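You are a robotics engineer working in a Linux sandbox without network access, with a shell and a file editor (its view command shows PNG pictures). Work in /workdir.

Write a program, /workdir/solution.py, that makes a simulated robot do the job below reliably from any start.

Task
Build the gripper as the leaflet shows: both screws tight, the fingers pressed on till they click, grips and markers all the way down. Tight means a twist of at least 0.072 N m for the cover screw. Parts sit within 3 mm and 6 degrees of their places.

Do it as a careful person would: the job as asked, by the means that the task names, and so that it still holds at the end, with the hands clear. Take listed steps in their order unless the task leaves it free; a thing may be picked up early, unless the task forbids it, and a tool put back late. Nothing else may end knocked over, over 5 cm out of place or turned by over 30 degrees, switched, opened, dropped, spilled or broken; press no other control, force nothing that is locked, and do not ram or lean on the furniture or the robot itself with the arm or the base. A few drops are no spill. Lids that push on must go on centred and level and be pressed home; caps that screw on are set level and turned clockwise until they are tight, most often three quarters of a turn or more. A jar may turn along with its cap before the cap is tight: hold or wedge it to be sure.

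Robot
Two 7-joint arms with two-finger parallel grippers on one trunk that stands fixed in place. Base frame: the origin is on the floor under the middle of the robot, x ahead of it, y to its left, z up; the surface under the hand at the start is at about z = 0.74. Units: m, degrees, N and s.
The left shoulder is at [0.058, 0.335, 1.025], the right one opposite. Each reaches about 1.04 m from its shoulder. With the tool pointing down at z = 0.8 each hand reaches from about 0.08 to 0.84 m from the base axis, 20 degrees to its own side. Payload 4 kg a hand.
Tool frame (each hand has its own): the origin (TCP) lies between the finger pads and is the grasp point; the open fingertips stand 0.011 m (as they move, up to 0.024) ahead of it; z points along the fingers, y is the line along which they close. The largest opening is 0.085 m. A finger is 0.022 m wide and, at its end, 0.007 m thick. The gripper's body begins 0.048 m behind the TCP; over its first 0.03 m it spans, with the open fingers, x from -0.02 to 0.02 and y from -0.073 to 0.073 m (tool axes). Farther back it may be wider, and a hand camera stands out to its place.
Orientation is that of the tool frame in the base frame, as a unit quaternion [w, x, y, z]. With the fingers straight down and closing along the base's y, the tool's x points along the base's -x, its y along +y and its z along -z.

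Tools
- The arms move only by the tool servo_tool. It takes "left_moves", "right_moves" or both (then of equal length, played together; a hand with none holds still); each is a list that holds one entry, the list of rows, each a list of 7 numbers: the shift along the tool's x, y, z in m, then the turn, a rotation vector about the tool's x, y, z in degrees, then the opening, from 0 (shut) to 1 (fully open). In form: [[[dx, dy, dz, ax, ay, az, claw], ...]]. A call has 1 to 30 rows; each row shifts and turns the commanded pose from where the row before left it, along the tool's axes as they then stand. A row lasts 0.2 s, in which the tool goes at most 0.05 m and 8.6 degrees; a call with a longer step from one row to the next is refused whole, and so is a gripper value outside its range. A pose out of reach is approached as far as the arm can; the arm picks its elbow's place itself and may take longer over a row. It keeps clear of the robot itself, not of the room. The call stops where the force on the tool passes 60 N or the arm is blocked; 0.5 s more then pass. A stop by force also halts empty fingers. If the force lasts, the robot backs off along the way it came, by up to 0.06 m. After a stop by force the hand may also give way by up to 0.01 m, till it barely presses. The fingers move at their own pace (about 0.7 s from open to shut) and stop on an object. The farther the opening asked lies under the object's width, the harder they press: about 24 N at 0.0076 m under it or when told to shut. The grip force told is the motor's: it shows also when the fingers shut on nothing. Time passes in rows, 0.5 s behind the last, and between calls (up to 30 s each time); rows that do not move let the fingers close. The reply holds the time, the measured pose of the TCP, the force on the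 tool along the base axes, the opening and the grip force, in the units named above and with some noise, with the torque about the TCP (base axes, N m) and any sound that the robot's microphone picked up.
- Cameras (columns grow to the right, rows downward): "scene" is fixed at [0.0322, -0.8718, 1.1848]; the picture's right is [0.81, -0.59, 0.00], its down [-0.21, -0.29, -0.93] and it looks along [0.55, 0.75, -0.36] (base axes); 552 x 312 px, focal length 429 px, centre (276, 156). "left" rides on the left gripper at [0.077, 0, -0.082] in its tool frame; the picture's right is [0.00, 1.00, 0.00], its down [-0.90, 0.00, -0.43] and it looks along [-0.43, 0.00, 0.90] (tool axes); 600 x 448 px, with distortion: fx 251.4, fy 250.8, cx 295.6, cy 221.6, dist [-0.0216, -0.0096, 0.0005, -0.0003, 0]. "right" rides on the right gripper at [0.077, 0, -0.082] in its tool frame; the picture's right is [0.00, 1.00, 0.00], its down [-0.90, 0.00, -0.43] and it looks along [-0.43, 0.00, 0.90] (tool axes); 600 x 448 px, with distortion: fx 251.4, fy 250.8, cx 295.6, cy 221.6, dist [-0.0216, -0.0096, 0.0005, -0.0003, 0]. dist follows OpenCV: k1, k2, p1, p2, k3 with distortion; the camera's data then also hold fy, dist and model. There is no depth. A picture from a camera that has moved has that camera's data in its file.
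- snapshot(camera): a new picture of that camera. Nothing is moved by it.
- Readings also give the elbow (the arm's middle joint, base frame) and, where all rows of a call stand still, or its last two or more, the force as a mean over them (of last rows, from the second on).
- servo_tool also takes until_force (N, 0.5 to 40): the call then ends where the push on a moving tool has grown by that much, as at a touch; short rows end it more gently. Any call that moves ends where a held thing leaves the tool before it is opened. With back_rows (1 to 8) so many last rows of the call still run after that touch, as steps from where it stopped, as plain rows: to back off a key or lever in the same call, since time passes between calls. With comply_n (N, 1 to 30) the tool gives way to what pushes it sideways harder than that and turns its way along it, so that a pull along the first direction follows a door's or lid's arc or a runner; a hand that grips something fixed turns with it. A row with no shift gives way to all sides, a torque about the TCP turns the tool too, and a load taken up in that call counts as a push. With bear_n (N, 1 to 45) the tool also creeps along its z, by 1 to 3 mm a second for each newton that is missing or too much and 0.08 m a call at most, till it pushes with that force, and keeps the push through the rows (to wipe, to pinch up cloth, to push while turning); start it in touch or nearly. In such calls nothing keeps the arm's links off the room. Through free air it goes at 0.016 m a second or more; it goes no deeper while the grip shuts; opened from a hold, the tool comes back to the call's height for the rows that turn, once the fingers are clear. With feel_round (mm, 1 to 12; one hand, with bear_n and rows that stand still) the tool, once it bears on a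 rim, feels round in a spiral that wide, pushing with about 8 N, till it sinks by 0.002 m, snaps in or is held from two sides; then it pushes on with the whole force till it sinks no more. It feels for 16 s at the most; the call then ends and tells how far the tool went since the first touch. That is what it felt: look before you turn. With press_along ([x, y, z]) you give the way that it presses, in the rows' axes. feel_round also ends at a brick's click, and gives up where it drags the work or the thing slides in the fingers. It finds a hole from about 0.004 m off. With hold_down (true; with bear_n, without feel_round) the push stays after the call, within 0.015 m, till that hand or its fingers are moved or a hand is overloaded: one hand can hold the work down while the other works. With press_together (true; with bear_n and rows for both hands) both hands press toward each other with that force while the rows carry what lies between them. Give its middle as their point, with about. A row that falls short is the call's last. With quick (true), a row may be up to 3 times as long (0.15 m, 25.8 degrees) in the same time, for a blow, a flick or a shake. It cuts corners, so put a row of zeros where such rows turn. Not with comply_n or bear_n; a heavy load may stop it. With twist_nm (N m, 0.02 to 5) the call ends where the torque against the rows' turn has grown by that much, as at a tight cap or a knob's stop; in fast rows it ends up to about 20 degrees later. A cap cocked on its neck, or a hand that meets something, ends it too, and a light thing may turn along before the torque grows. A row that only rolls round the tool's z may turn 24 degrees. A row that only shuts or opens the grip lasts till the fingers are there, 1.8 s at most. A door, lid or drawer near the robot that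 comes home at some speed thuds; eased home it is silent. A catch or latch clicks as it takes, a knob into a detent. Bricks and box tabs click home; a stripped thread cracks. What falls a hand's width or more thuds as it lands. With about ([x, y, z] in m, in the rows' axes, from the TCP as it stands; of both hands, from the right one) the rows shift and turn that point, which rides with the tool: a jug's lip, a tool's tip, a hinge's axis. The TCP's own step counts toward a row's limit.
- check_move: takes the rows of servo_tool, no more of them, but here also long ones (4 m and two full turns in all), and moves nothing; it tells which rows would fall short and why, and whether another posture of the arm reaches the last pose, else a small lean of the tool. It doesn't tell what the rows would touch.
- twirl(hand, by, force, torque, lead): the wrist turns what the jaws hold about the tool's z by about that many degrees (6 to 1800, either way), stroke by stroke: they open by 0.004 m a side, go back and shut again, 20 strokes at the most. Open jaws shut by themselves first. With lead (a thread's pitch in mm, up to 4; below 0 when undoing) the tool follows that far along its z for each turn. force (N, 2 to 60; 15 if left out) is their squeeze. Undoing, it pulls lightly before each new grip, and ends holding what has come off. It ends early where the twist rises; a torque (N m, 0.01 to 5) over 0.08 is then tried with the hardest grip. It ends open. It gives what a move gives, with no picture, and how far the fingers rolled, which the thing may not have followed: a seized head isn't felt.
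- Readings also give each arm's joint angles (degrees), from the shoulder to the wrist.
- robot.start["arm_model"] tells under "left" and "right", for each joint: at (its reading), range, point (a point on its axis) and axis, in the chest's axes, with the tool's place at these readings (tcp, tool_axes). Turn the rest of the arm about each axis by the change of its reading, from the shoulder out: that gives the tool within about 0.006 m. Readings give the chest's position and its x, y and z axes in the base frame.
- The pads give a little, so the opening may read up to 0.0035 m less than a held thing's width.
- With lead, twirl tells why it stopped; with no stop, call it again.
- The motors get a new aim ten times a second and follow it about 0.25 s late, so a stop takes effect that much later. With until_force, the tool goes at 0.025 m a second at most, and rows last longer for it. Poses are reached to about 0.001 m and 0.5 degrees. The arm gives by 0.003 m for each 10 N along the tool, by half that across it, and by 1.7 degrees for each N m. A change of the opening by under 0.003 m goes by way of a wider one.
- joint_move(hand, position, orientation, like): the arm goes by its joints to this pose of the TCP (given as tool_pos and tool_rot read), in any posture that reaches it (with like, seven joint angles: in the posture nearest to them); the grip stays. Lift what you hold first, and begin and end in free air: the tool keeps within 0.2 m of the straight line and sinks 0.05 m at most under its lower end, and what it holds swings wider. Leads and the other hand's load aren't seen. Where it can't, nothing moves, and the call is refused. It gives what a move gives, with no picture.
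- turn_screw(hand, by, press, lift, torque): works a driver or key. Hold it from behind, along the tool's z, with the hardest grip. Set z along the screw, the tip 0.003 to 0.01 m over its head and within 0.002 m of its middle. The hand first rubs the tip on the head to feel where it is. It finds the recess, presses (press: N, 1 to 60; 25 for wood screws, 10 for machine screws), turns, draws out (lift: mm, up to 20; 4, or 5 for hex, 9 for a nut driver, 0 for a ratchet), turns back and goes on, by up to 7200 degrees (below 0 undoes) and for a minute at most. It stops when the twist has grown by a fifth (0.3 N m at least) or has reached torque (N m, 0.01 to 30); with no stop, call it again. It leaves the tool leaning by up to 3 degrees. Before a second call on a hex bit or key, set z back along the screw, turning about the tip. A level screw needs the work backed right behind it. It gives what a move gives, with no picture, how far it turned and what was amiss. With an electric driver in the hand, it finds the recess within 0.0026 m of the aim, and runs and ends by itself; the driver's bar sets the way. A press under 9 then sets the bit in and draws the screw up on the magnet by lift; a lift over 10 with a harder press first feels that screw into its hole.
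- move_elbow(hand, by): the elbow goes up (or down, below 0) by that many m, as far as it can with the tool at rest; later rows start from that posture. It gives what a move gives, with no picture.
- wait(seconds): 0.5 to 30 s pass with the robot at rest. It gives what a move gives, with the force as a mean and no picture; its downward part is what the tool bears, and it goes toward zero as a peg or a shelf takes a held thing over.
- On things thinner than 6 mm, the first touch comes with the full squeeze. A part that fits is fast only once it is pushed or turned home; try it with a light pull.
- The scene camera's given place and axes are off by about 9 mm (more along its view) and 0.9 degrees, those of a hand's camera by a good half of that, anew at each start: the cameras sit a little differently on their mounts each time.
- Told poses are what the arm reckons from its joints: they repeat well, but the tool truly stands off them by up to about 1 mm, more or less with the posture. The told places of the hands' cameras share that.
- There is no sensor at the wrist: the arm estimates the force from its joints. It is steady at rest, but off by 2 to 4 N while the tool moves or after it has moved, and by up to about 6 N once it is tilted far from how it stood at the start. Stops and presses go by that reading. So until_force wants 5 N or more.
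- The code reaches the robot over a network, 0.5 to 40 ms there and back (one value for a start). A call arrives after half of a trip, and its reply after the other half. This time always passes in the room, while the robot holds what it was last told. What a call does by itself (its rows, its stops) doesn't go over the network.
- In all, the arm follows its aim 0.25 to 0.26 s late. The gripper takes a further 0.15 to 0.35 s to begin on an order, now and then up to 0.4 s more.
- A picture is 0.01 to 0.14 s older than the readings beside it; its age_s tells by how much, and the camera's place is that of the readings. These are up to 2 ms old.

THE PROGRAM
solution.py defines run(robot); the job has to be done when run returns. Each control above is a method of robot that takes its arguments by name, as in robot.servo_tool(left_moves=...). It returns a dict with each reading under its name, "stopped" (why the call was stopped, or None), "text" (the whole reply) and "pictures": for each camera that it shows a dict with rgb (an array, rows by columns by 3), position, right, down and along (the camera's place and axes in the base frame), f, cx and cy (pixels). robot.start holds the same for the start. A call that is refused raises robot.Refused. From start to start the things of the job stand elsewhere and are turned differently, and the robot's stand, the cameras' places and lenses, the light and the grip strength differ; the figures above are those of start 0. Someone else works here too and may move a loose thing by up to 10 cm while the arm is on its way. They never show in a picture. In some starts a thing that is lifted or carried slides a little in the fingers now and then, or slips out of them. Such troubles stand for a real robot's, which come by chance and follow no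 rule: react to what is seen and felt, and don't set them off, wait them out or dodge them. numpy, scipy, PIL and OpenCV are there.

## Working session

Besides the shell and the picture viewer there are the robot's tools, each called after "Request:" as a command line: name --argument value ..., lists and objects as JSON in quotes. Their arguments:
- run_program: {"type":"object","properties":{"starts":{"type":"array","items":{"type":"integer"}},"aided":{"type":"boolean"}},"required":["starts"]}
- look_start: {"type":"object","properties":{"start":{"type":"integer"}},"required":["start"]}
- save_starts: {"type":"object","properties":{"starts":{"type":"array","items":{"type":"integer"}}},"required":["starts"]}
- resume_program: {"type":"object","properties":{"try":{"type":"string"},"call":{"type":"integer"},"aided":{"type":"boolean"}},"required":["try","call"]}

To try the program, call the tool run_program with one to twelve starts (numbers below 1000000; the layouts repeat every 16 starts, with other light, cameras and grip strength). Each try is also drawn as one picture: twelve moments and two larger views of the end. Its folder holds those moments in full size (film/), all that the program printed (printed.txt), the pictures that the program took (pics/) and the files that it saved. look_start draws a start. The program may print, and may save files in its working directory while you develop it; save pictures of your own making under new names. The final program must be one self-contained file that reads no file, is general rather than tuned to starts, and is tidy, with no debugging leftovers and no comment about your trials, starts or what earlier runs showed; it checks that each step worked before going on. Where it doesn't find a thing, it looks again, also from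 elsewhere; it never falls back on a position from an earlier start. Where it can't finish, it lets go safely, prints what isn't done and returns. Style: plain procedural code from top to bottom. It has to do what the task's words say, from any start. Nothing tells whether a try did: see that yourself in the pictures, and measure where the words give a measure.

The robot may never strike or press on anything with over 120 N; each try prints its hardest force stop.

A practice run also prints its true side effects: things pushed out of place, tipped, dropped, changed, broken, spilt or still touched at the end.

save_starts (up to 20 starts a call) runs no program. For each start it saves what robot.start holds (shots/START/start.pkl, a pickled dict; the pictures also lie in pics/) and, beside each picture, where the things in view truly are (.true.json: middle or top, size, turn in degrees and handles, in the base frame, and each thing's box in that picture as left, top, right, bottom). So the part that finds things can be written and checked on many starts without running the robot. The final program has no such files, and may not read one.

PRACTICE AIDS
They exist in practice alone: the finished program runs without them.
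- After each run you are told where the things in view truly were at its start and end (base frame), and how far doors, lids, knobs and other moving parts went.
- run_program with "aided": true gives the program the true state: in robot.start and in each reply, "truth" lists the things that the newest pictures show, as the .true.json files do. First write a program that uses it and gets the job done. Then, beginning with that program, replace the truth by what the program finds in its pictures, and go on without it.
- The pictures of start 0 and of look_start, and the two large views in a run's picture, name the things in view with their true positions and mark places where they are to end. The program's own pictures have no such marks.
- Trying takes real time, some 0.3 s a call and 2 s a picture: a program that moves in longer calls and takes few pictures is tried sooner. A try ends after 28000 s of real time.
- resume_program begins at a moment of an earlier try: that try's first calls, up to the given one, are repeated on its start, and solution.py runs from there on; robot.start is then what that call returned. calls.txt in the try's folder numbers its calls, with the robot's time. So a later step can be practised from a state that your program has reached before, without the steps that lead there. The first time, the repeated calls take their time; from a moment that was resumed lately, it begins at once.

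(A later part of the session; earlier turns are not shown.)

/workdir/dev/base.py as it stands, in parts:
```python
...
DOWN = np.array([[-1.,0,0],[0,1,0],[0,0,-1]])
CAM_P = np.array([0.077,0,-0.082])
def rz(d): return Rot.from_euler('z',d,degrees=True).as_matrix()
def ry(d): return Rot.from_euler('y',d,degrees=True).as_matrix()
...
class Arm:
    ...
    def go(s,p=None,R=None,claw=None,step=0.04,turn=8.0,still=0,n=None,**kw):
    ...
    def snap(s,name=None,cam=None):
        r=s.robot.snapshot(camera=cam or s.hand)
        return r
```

View /workdir/v/leaf.png

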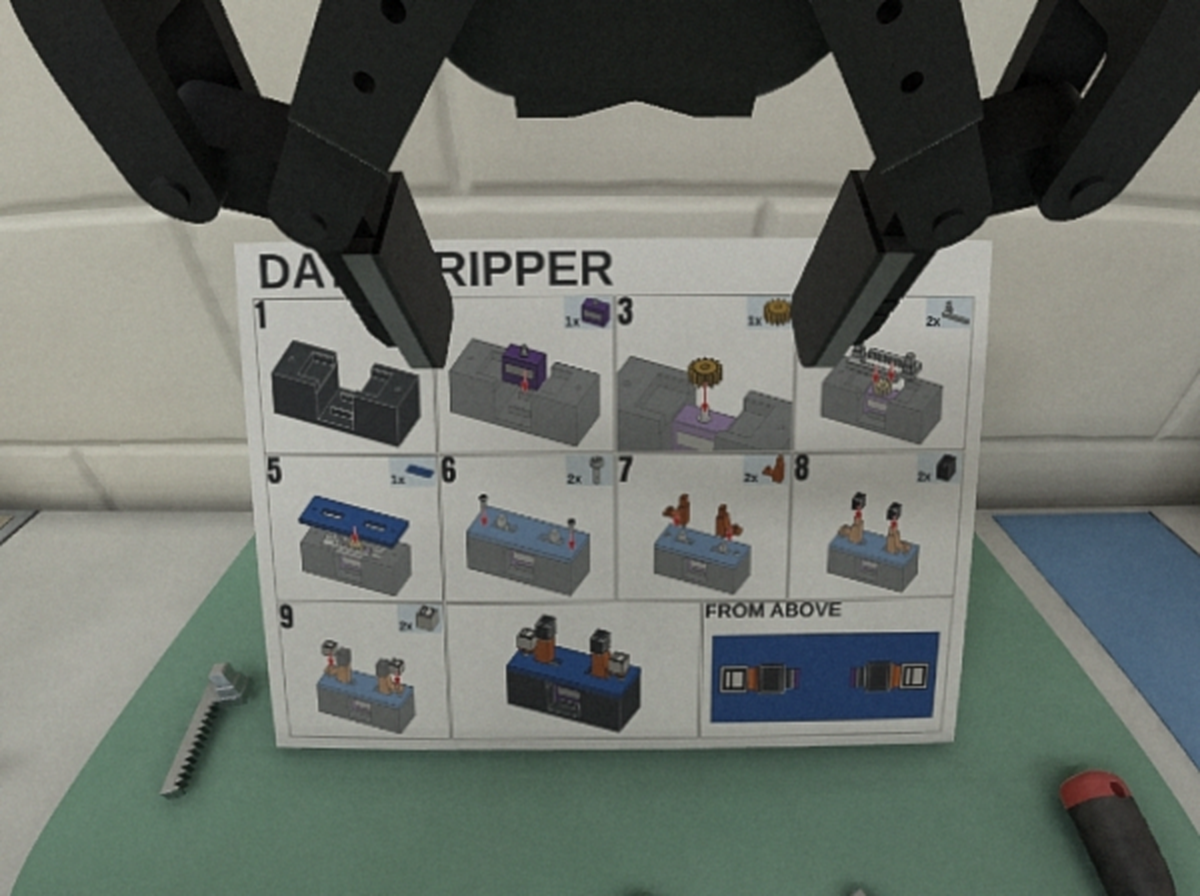

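View /workdir/v/leaf0.png

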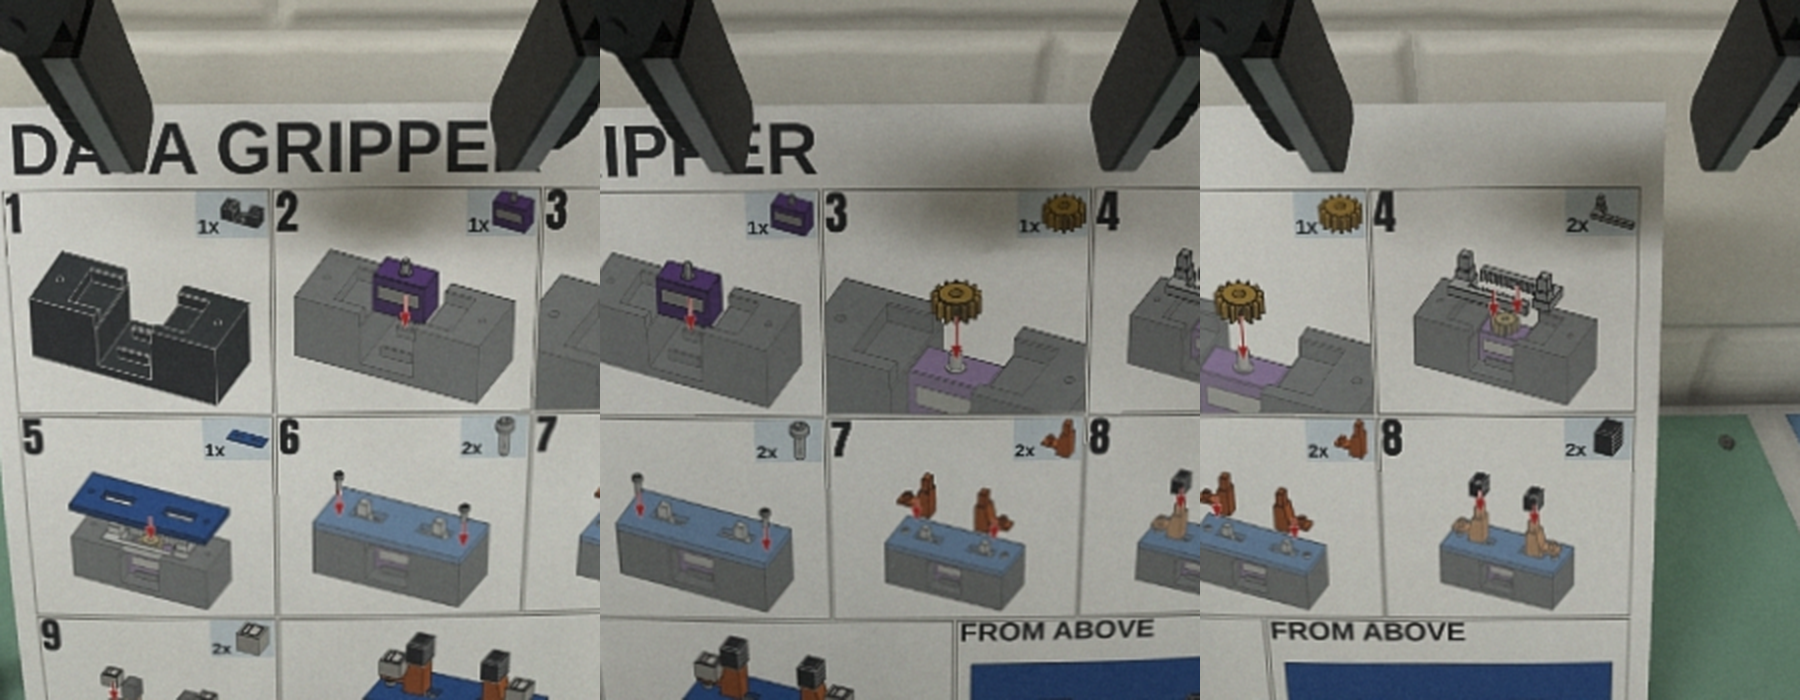

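```bash
cd /workdir; cat > solution.py <<'EOF'
import sys,os
sys.path.insert(0,'/workdir/dev')
from base import *
def run(robot):
    a=Arm(robot,'right')
    R=ry(-54)@DOWN
    n=np.array([-0.81,0,0.59]); up=np.array([0.59,0,0.81])
    c=np.array([0.867,-0.183,0.873])
    out=[]
    for (u,v) in [(0.15,0.075),(0.05,0.075),(-0.05,0.075),(-0.15,0.075),(-0.15,-0.015),(-0.05,-0.015),(0.05,-0.015),(0.15,-0.015),(0.15,-0.07),(0.02,-0.07),(-0.12,-0.07)]:
        cp=c+np.array([0,u,0])+up*(v-0.01)+n*0.125
        r=a.go(cp-R@CAM_P,R,still=1)
        r=a.snap(); out.append(r['pictures']['right'])
    pickle.dump(out,open('leaf.pkl','wb'))
EOF
```

```text
(no output)
```

Request:
run_program --starts '[0]'

```text
start 0: the program ran to its end; ended at 18 s after 22 calls; force stops 0; side effects: none; picture: runs/003_start0/film.png
truly, at the start (base frame, m): gripper housing middle [0.379, -0.022, 0.764], turned 112.0 degrees; servo middle [0.588, 0.139, 0.762], turned -103.0 degrees; pinion middle [0.499, -0.485, 0.745], turned -69.0 degrees; jaw rack middle [0.777, 0.074, 0.757], turned -170.0 degrees; jaw rack middle [0.662, -0.314, 0.757], turned 35.0 degrees; slotted cover middle [0.545, 0.012, 0.744], turned -86.0 degrees; finger grip middle [0.391, 0.106, 0.75], turned -43.0 degrees; finger marker middle [0.421, -0.133, 0.747], turned -39.0 degrees; finger grip middle [0.626, -0.11, 0.752], turned 95.0 degrees; finger marker middle [0.683, -0.191, 0.749], turned -16.0 degrees; cover screw middle [0.592, -0.263, 0.75], turned -119.0 degrees; cover screw middle [0.572, -0.146, 0.75], turned 37.0 degrees; gripper finger middle [0.725, 0.247, 0.765], turned -105.0 degrees; gripper finger middle [0.563, -0.194, 0.767], turned -118.0 degrees; leaflet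 middle [0.867, -0.183, 0.873], turned -90.0 degrees; cross screwdriver middle [0.641, -0.448, 0.755], turned 177.0 degrees
truly, at the end (base frame, m): gripper housing middle [0.379, -0.022, 0.764], turned 112.0 degrees; servo middle [0.588, 0.139, 0.762], turned -103.0 degrees; pinion middle [0.499, -0.485, 0.745], turned -69.0 degrees; jaw rack middle [0.777, 0.074, 0.757], turned -170.0 degrees; jaw rack middle [0.662, -0.314, 0.757], turned 35.0 degrees; slotted cover middle [0.545, 0.012, 0.744], turned -86.0 degrees; finger grip middle [0.391, 0.106, 0.75], turned -43.0 degrees; finger marker middle [0.421, -0.133, 0.747], turned -39.0 degrees; finger grip middle [0.626, -0.11, 0.752], turned 95.0 degrees; finger marker middle [0.683, -0.191, 0.749], turned -16.0 degrees; cover screw middle [0.592, -0.263, 0.75], turned -119.0 degrees; cover screw middle [0.572, -0.146, 0.75], turned 37.0 degrees; gripper finger middle [0.725, 0.247, 0.765], turned -105.0 degrees; gripper finger middle [0.563, -0.194, 0.767], turned -118.0 degrees; leaflet middle [0.869, -0.185, 0.873], turned -90.0 degrees; cross screwdriver middle [0.641, -0.448, 0.755], turned 177.0 degrees
```

```bash
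cd /workdir; python3 -c "
from PIL import Image
import pickle
o=pickle.load(open('runs/003_start0/leaf.pkl','rb'))
W=Image.new('RGB',(1800,1400))
for i,k in enumerate([0,1,2,3,4,5]):
    im=Image.fromarray(o[k]['rgb']).rotate(180).crop((150,140,450,448)).resize((600,616),Image.LANCZOS)
    W.paste(im,((i%3)*600,(i//3)*616))
W.crop((0,0,1800,1232)).save('v/leaf0.png')
W=Image.new('RGB',(1800,1232))
for i,k in enumerate([6,7,8,9,10]):
    im=Image.fromarray(o[k]['rgb']).rotate(180).crop((150,140,450,448)).resize((600,616),Image.LANCZOS)
    W.paste(im,((i%3)*600,(i//3)*616))
W.save('v/leaf1.png')
"
```

```text
(no output)
```

View /workdir/v/leaf0.png

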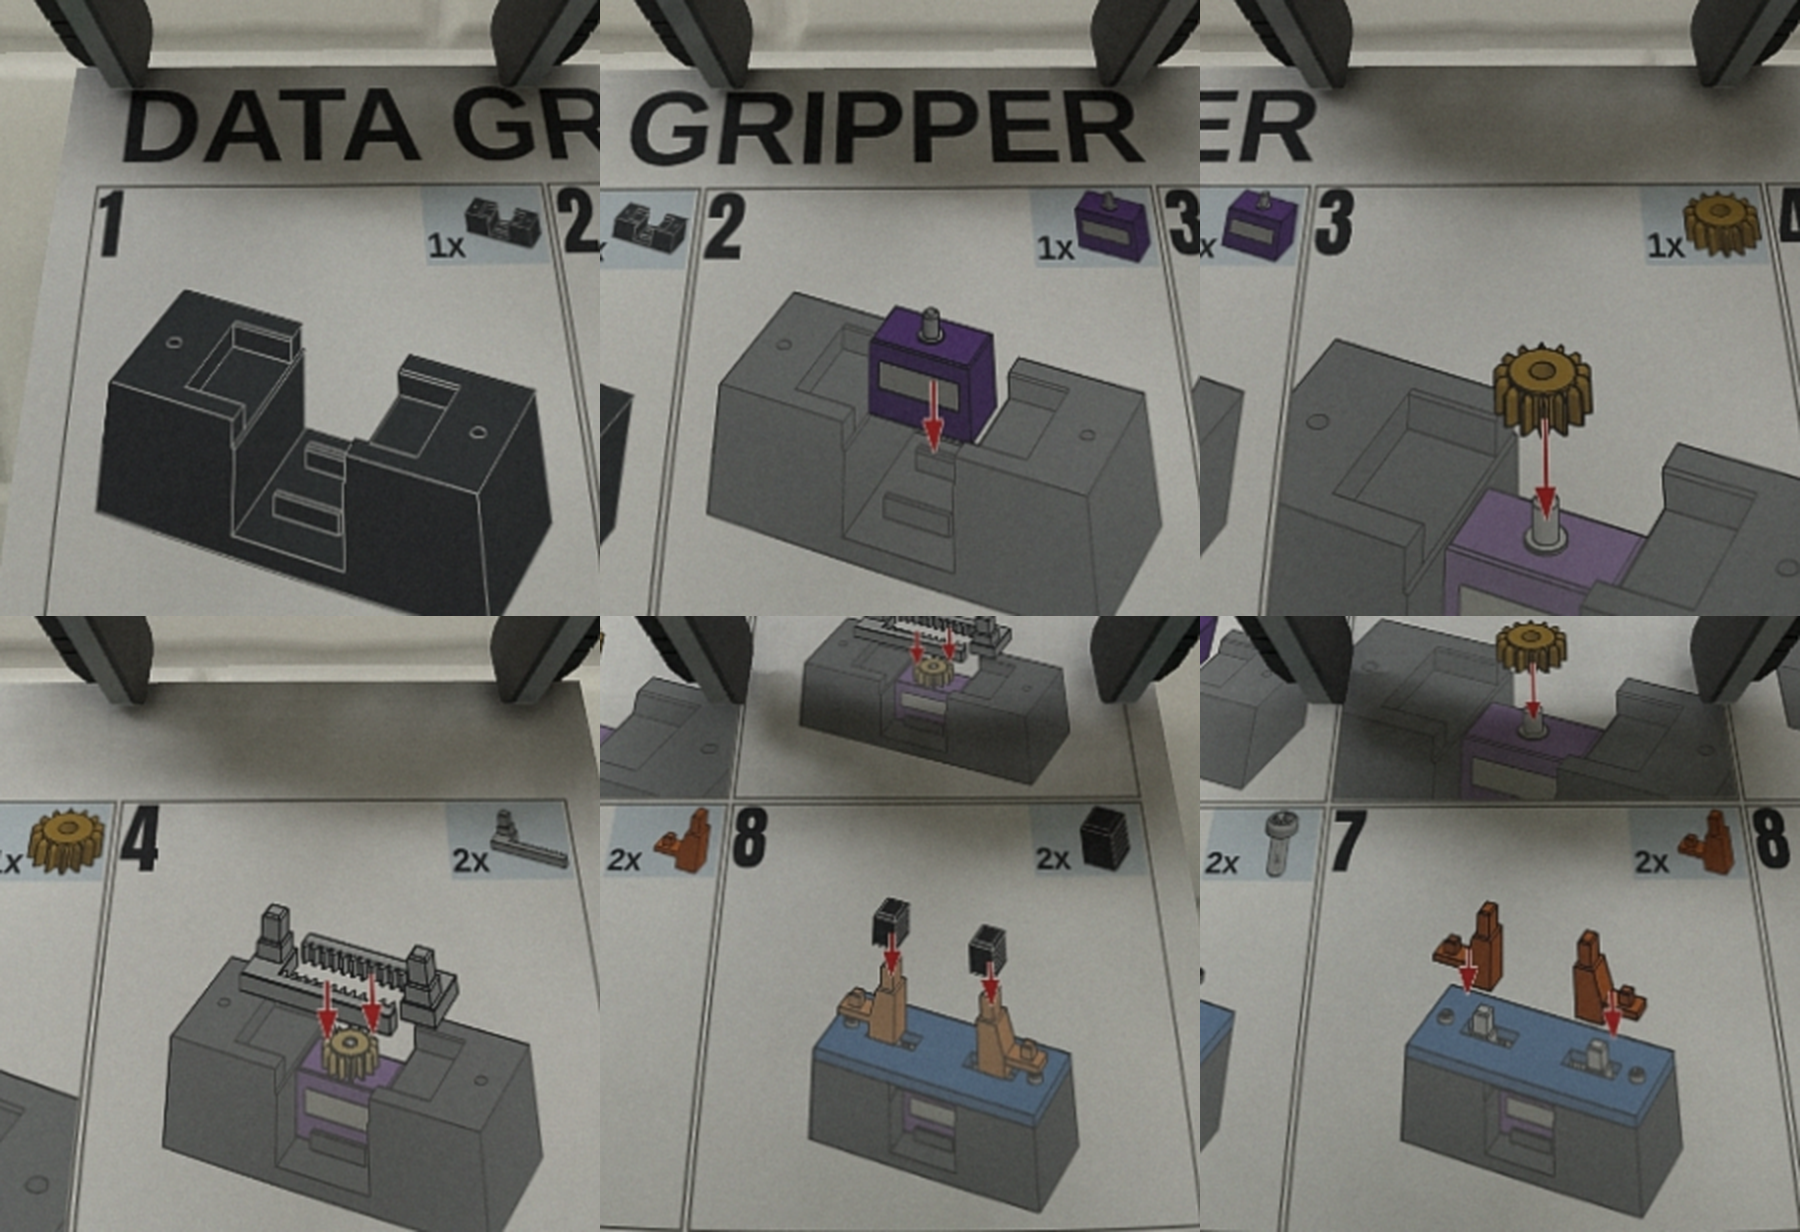

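View /workdir/v/leaf1.png

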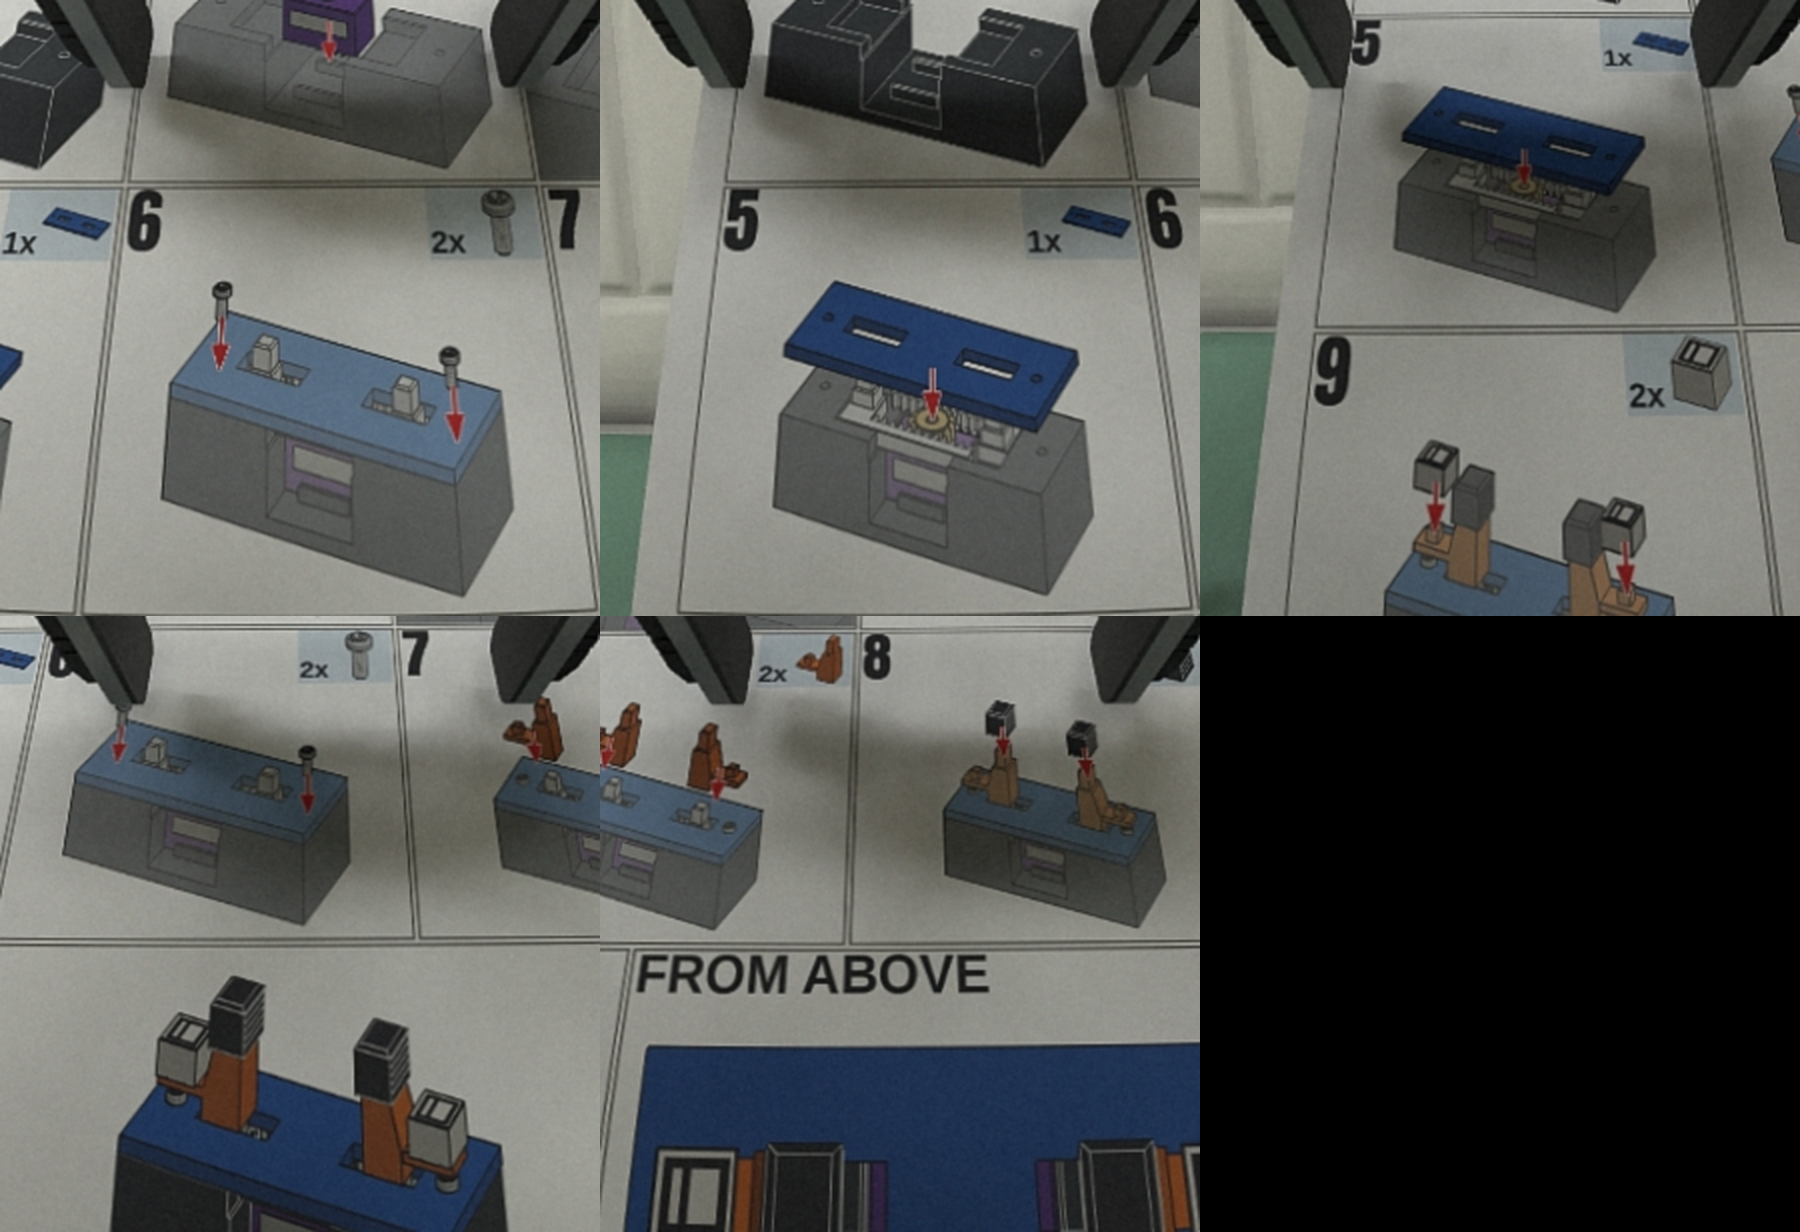

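```bash
cd /workdir; python3 -c "
from PIL import Image
import glob
fs=sorted(glob.glob('runs/002_start0/pics/*right.png'))[2:]
W=Image.new('RGB',(1500,1250))
W.paste(Image.open(fs[8]).rotate(180).crop((100,230,400,380)).resize((1500,750),Image.LANCZOS),(0,0))
W.paste(Image.open(fs[7]).rotate(180).crop((80,230,380,380)).resize((1000,500),Image.LANCZOS),(0,750))
W.save('v/leaf0.png')
"
cat > solution.py <<'EOF'
import sys,os,json
sys.path.insert(0,'/workdir/dev')
from base import *
def run(robot):
    A={'right':Arm(robot,'right'),'left':Arm(robot,'left')}
    A['left'].go([0.35,0.5,1.05])
    things=json.load(open('/workdir/shots/0/pics/000_right.true.json'))['things']
    out=[]
    a=A['right']
    sel=[things[i] for i in (0,5,8,13,10,9,4,2,15)]+[dict(name='block',centre=[0.585,-0.345,0.75],foot_top_z=[0.74,0.76],yaw=90)]+[things[1]]
    for t in sel:
        c=np.array(t['centre'])
        for yaw in (0,50,100,150,200,250,300):
            R=rz(yaw)@DOWN
            z=max(t['foot_top_z'][1]+0.02,0.80)
            if t['name']=='gripper housing': z+=0.01
            p=np.array([c[0],c[1],z])+R@np.array([-0.02,0,0])
            if yaw==0: a.go([a.p[0],a.p[1],0.9]); a.go([p[0],p[1],0.9],rz(150)@DOWN if a.last is not robot.start else R); a.go(None,R)
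            r=a.go(p,R,still=1)
            r=a.snap(); out.append((t['name'],r))
        a.go([a.p[0],a.p[1],0.9])
    pickle.dump(out,open('parts.pkl','wb'))
EOF
```

```text
(no output)
```

View /workdir/v/leaf0.png

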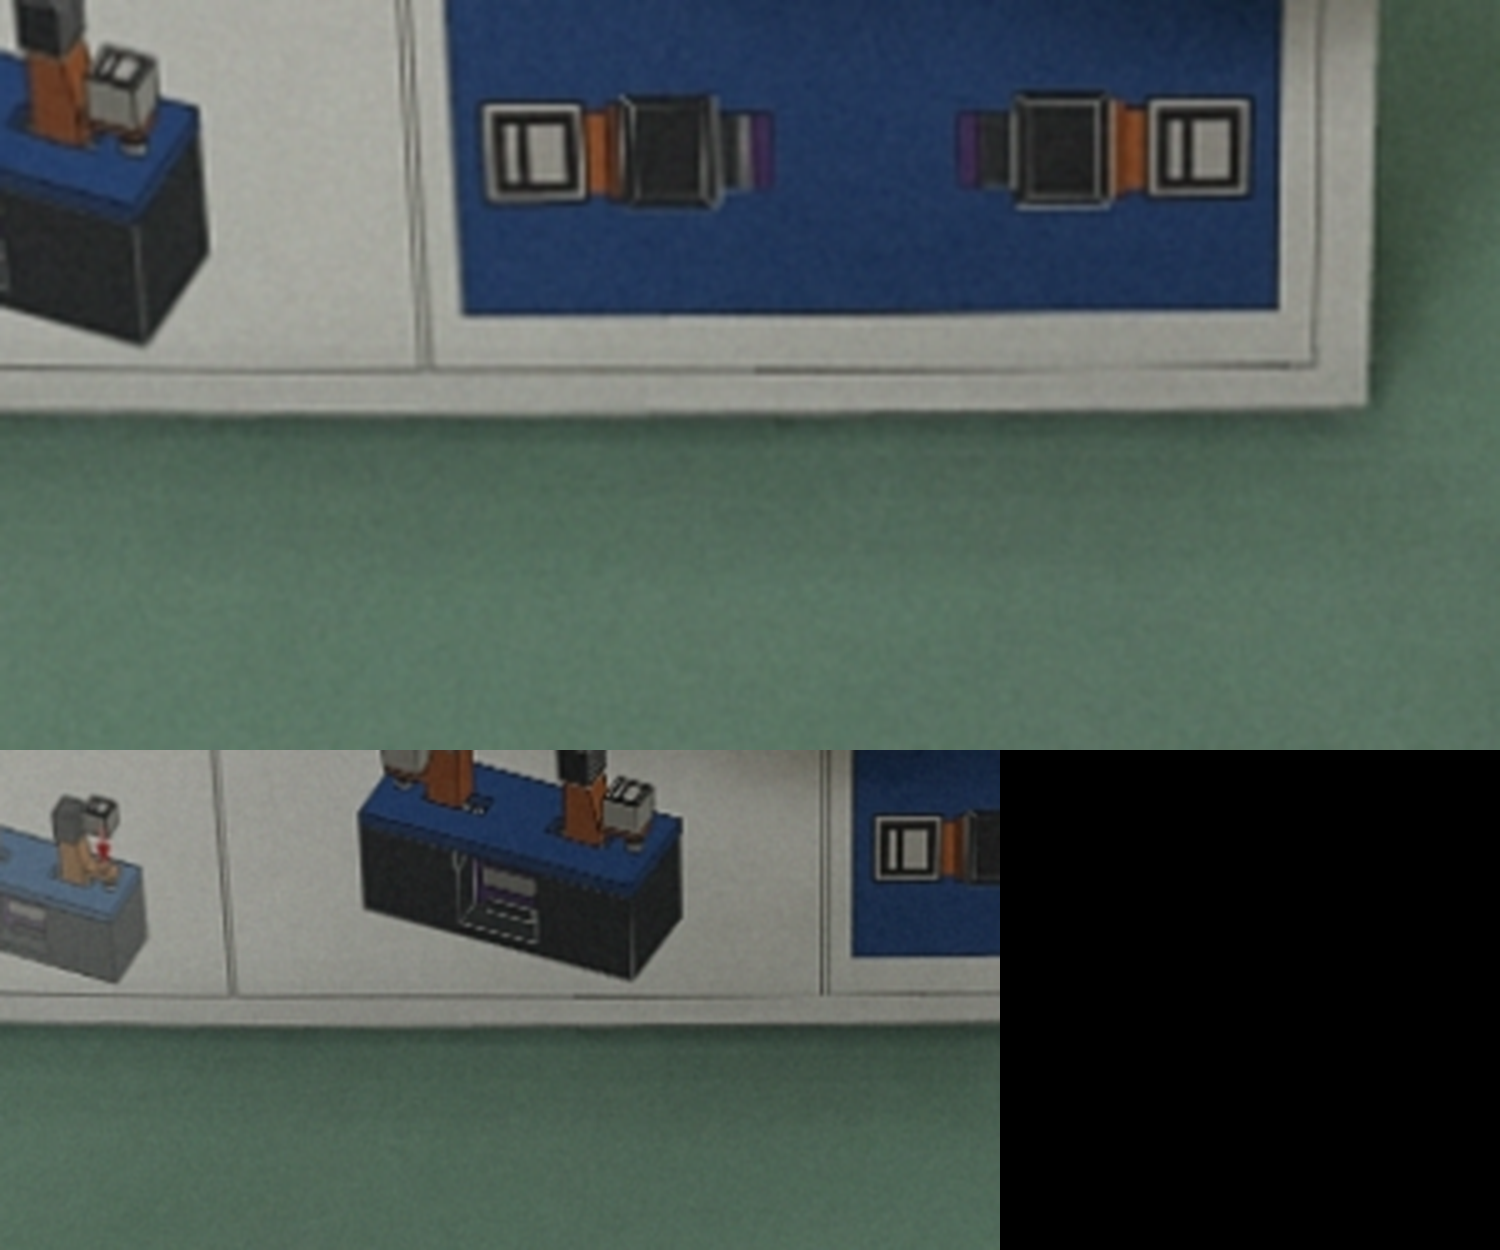

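```bash
cd /workdir; cat > solution.py <<'EOF'
import sys,os,json
sys.path.insert(0,'/workdir/dev')
from base import *
def run(robot):
    A={'right':Arm(robot,'right'),'left':Arm(robot,'left')}
    A['left'].go([0.35,0.5,1.05])
    things=json.load(open('/workdir/shots/0/pics/000_right.true.json'))['things']
    out=[]
    a=A['right']
    sel=[things[i] for i in (0,5,1,8,13,10,9,4,2,15)]+[dict(name='block',centre=[0.585,-0.345,0.75],foot_top_z=[0.74,0.76],yaw=90)]
    yaws=[0,-55,-110,-165,-220,-275]
    for t in sel:
        c=np.array(t['centre'])
        for k,yaw in enumerate(yaws):
            R=rz(yaw)@DOWN
            z=max(t['foot_top_z'][1]+0.02,0.81)
            if t['name']=='gripper housing': z+=0.01
            p=np.array([c[0],c[1],z])+R@np.array([-0.02,0,0])
            if k==0: a.go([p[0],p[1],0.87],R)
            r=a.go(p,R,still=1)
            r=a.snap(); out.append((t['name'],r))
        a.go([a.p[0],a.p[1],0.87])
        yaws=yaws[::-1]
    pickle.dump(out,open('parts.pkl','wb'))
EOF
```

```text
(no output)
```

Request:
run_program --starts '[0]' --aided true

```text
start 0: the program ran to its end; ended at 164 s after 155 calls; force stops 0; side effects: none; picture: runs/004_start0/film.png
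truly, at the start (base frame, m): gripper housing middle [0.379, -0.022, 0.764], turned 112.0 degrees; servo middle [0.588, 0.139, 0.762], turned -103.0 degrees; pinion middle [0.499, -0.485, 0.745], turned -69.0 degrees; jaw rack middle [0.777, 0.074, 0.757], turned -170.0 degrees; jaw rack middle [0.662, -0.314, 0.757], turned 35.0 degrees; slotted cover middle [0.545, 0.012, 0.744], turned -86.0 degrees; finger grip middle [0.391, 0.106, 0.75], turned -43.0 degrees; finger marker middle [0.421, -0.133, 0.747], turned -39.0 degrees; finger grip middle [0.626, -0.11, 0.752], turned 95.0 degrees; finger marker middle [0.683, -0.191, 0.749], turned -16.0 degrees; cover screw middle [0.592, -0.263, 0.75], turned -119.0 degrees; cover screw middle [0.572, -0.146, 0.75], turned 37.0 degrees; gripper finger middle [0.725, 0.247, 0.765], turned -105.0 degrees; gripper finger middle [0.563, -0.194, 0.767], turned -118.0 degrees; leaflet middle [0.867, -0.183, 0.873], turned -90.0 degrees; cross screwdriver middle [0.641, -0.448, 0.755], turned 177.0 degrees
truly, at the end (base frame, m): gripper housing middle [0.379, -0.022, 0.764], turned 112.0 degrees; servo middle [0.588, 0.139, 0.762], turned -103.0 degrees; pinion middle [0.499, -0.485, 0.745], turned -69.0 degrees; jaw rack middle [0.777, 0.074, 0.757], turned -170.0 degrees; jaw rack middle [0.662, -0.314, 0.757], turned 35.0 degrees; slotted cover middle [0.545, 0.012, 0.744], turned -86.0 degrees; finger grip middle [0.391, 0.106, 0.75], turned -43.0 degrees; finger marker middle [0.421, -0.133, 0.747], turned -39.0 degrees; finger grip middle [0.626, -0.11, 0.752], turned 95.0 degrees; finger marker middle [0.683, -0.191, 0.749], turned -16.0 degrees; cover screw middle [0.592, -0.263, 0.75], turned -119.0 degrees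; cover screw middle [0.572, -0.146, 0.75], turned 37.0 degrees; gripper finger middle [0.725, 0.247, 0.765], turned -105.0 degrees; gripper finger middle [0.563, -0.194, 0.767], turned -118.0 degrees; cross screwdriver middle [0.641, -0.448, 0.755], turned 177.0 degrees; leaflet middle [0.867, -0.183, 0.873], turned -90.0 degrees
```

```bash
cd /workdir; cat > dev/geo.py <<'EOF'
import numpy as np, cv2, pickle
from base import *
def proj(pic,P):
    P=np.atleast_2d(P)-np.array(pic['position'])
    A=np.array([pic['right'],pic['down'],pic['along']])
    q=P@A.T; x=q[:,0]/q[:,2]; y=q[:,1]/q[:,2]
    k1,k2,p1,p2,k3=pic.get('dist',[0]*5)
    r2=x*x+y*y; s=1+k1*r2+k2*r2*r2+k3*r2**3
    xd=x*s+2*p1*x*y+p2*(r2+2*x*x); yd=y*s+p1*(r2+2*y*y)+2*p2*x*y
    return np.c_[pic['f']*xd+pic['cx'],pic.get('fy',pic['f'])*yd+pic['cy']]
def crop(rgb,c,half,size,gain=1.0,gamma=1.0):
    s=size/(2*half)
    M=np.array([[s,0,size/2-s*c[0]],[0,s,size/2-s*c[1]]])
    im=cv2.warpAffine(rgb,M,(size,size),flags=cv2.INTER_CUBIC)
    return np.clip(255*(np.clip(im/255*gain,0,1))**gamma,0,255).astype(np.uint8)
def grid(ims,n):
    h=max(i.shape[0] for i in ims); w=max(i.shape[1] for i in ims)
    W=np.zeros((h*((len(ims)+n-1)//n),w*n,3),np.uint8)
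    for k,i in enumerate(ims): W[(k//n)*h:(k//n)*h+i.shape[0],(k%n)*w:(k%n)*w+i.shape[1]]=i
    return W
def save(fn,im): cv2.imwrite(fn,im[:,:,::-1])
EOF
cat > dev/v1.py <<'EOF'
import sys; sys.path.insert(0,'/workdir/dev')
from geo import *
import json
o=pickle.load(open('runs/004_start0/parts.pkl','rb'))
print(o[0][1]['truth'] if 'truth' in o[0][1] else None)
things=json.load(open('/workdir/shots/0/pics/000_right.true.json'))['things']
sel=[things[i] for i in (0,5,1,8,13,10,9,4,2,15)]+[dict(name='block',centre=[0.585,-0.345,0.75],size=[0.08,0.03,0.02])]
allim=[]
for i,t in enumerate(sel):
    ims=[]
    for k in range(6):
        pic=o[i*6+k][1]['pictures']['right']
        c=proj(pic,t['centre'])[0]
        half=max(t['size'])*251/0.15*0.62+12
        ims.append(crop(pic['rgb'],c,half,500 if i in(0,7,4,9) else 300,gamma=0.55 if i in (0,3) else 0.85)[::-1,::-1])
    allim.append(ims)
save('v/a.png',grid(allim[0],3))
save('v/b.png',grid(allim[7]+allim[4],4))
save('v/c.png',grid(allim[1]+allim[2]+allim[3]+allim[5]+allim[6]+allim[8]+allim[10],6)[:1200])
save('v/d.png',grid(allim[6]+allim[8]+allim[10],6))
save('v/e.png',grid(allim[9],3))
EOF
python3 dev/v1.py
```

```text
[{'name': 'gripper housing', 'centre': [0.379, -0.022, 0.764], 'size': [0.142, 0.058, 0.053], 'yaw': 112.0, 'tilt': 0, 'foot_top_z': [0.738, 0.791]}, {'name': 'servo', 'centre': [0.588, 0.139, 0.762], 'size': [0.04, 0.022, 0.044], 'yaw': -103.0, 'tilt': 0, 'foot_top_z': [0.74, 0.784]}, {'name': 'pinion', 'centre': [0.499, -0.485, 0.745], 'size': [0.024, 0.024, 0.01], 'yaw': -69.0, 'tilt': 0, 'foot_top_z': [0.74, 0.75]}, {'name': 'jaw rack', 'centre': [0.777, 0.074, 0.757], 'size': [0.072, 0.026, 0.034], 'yaw': -170.0, 'tilt': 0, 'foot_top_z': [0.74, 0.774]}, {'name': 'jaw rack', 'centre': [0.662, -0.314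, 0.757], 'size': [0.072, 0.026, 0.034], 'yaw': 35.0, 'tilt': 0, 'foot_top_z': [0.74, 0.774]}, {'name': 'slotted cover', 'centre': [0.545, 0.012, 0.744], 'size': [0.142, 0.058, 0.008], 'yaw': -86.0, 'tilt': 0, 'foot_top_z': [0.74, 0.748]}, {'name': 'finger grip', 'centre': [0.391, 0.106, 0.75], 'size': [0.016, 0.02, 0.024], 'yaw': -43.0, 'tilt': 0, 'foot_top_z': [0.738, 0.762]}, {'name': 'finger marker', 'centre': [0.421, -0.133, 0.747], 'size': [0.018, 0.018, 0.018], 'yaw': -39.0, 'tilt': 0, 'foot_top_z': [0.738, 0.756]}, {'name': 'finger grip', 'centre': [0.626, -0.11, 0.752], 'size': [0.016, 0.02, 0.024], 'yaw': 95.0, 'tilt': 0, 'foot_top_z': [0.74, 0.764]}, {'name': 'finger marker', 'centre': [0.683, -0.191, 0.749], 'size': [0.018, 0.018, 0.018], 'yaw': -16.0, 'tilt': 0, 'foot_top_z': [0.74, 0.758]}, {'name': 'cover screw', 'centre': [0.592, -0.263, 0.75], 'size': [0.009, 0.009, 0.02], 'yaw': -119.0, 'tilt': 0, 'foot_top_z': [0.74, 0.76]}, {'name': 'cover screw', 'centre': [0.572, -0.146, 0.75], 'size': [0.009, 0.009, 0.02], 'yaw': 37.0, 'tilt': 0, 'foot_top_z': [0.74, 0.76]}, {'name': 'gripper finger', 'centre': [0.725, 0.247, 0.765], 'size': [0.038, 0.017, 0.054], 'yaw': -105.0, 'tilt': 0, 'foot_top_z': [0.738, 0.792]}, {'name': 'gripper finger', 'centre': [0.563, -0.194, 0.767], 'size': [0.038, 0.017, 0.054], 'yaw': -118.0, 'tilt': 0, 'foot_top_z': [0.74, 0.794]}]
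```

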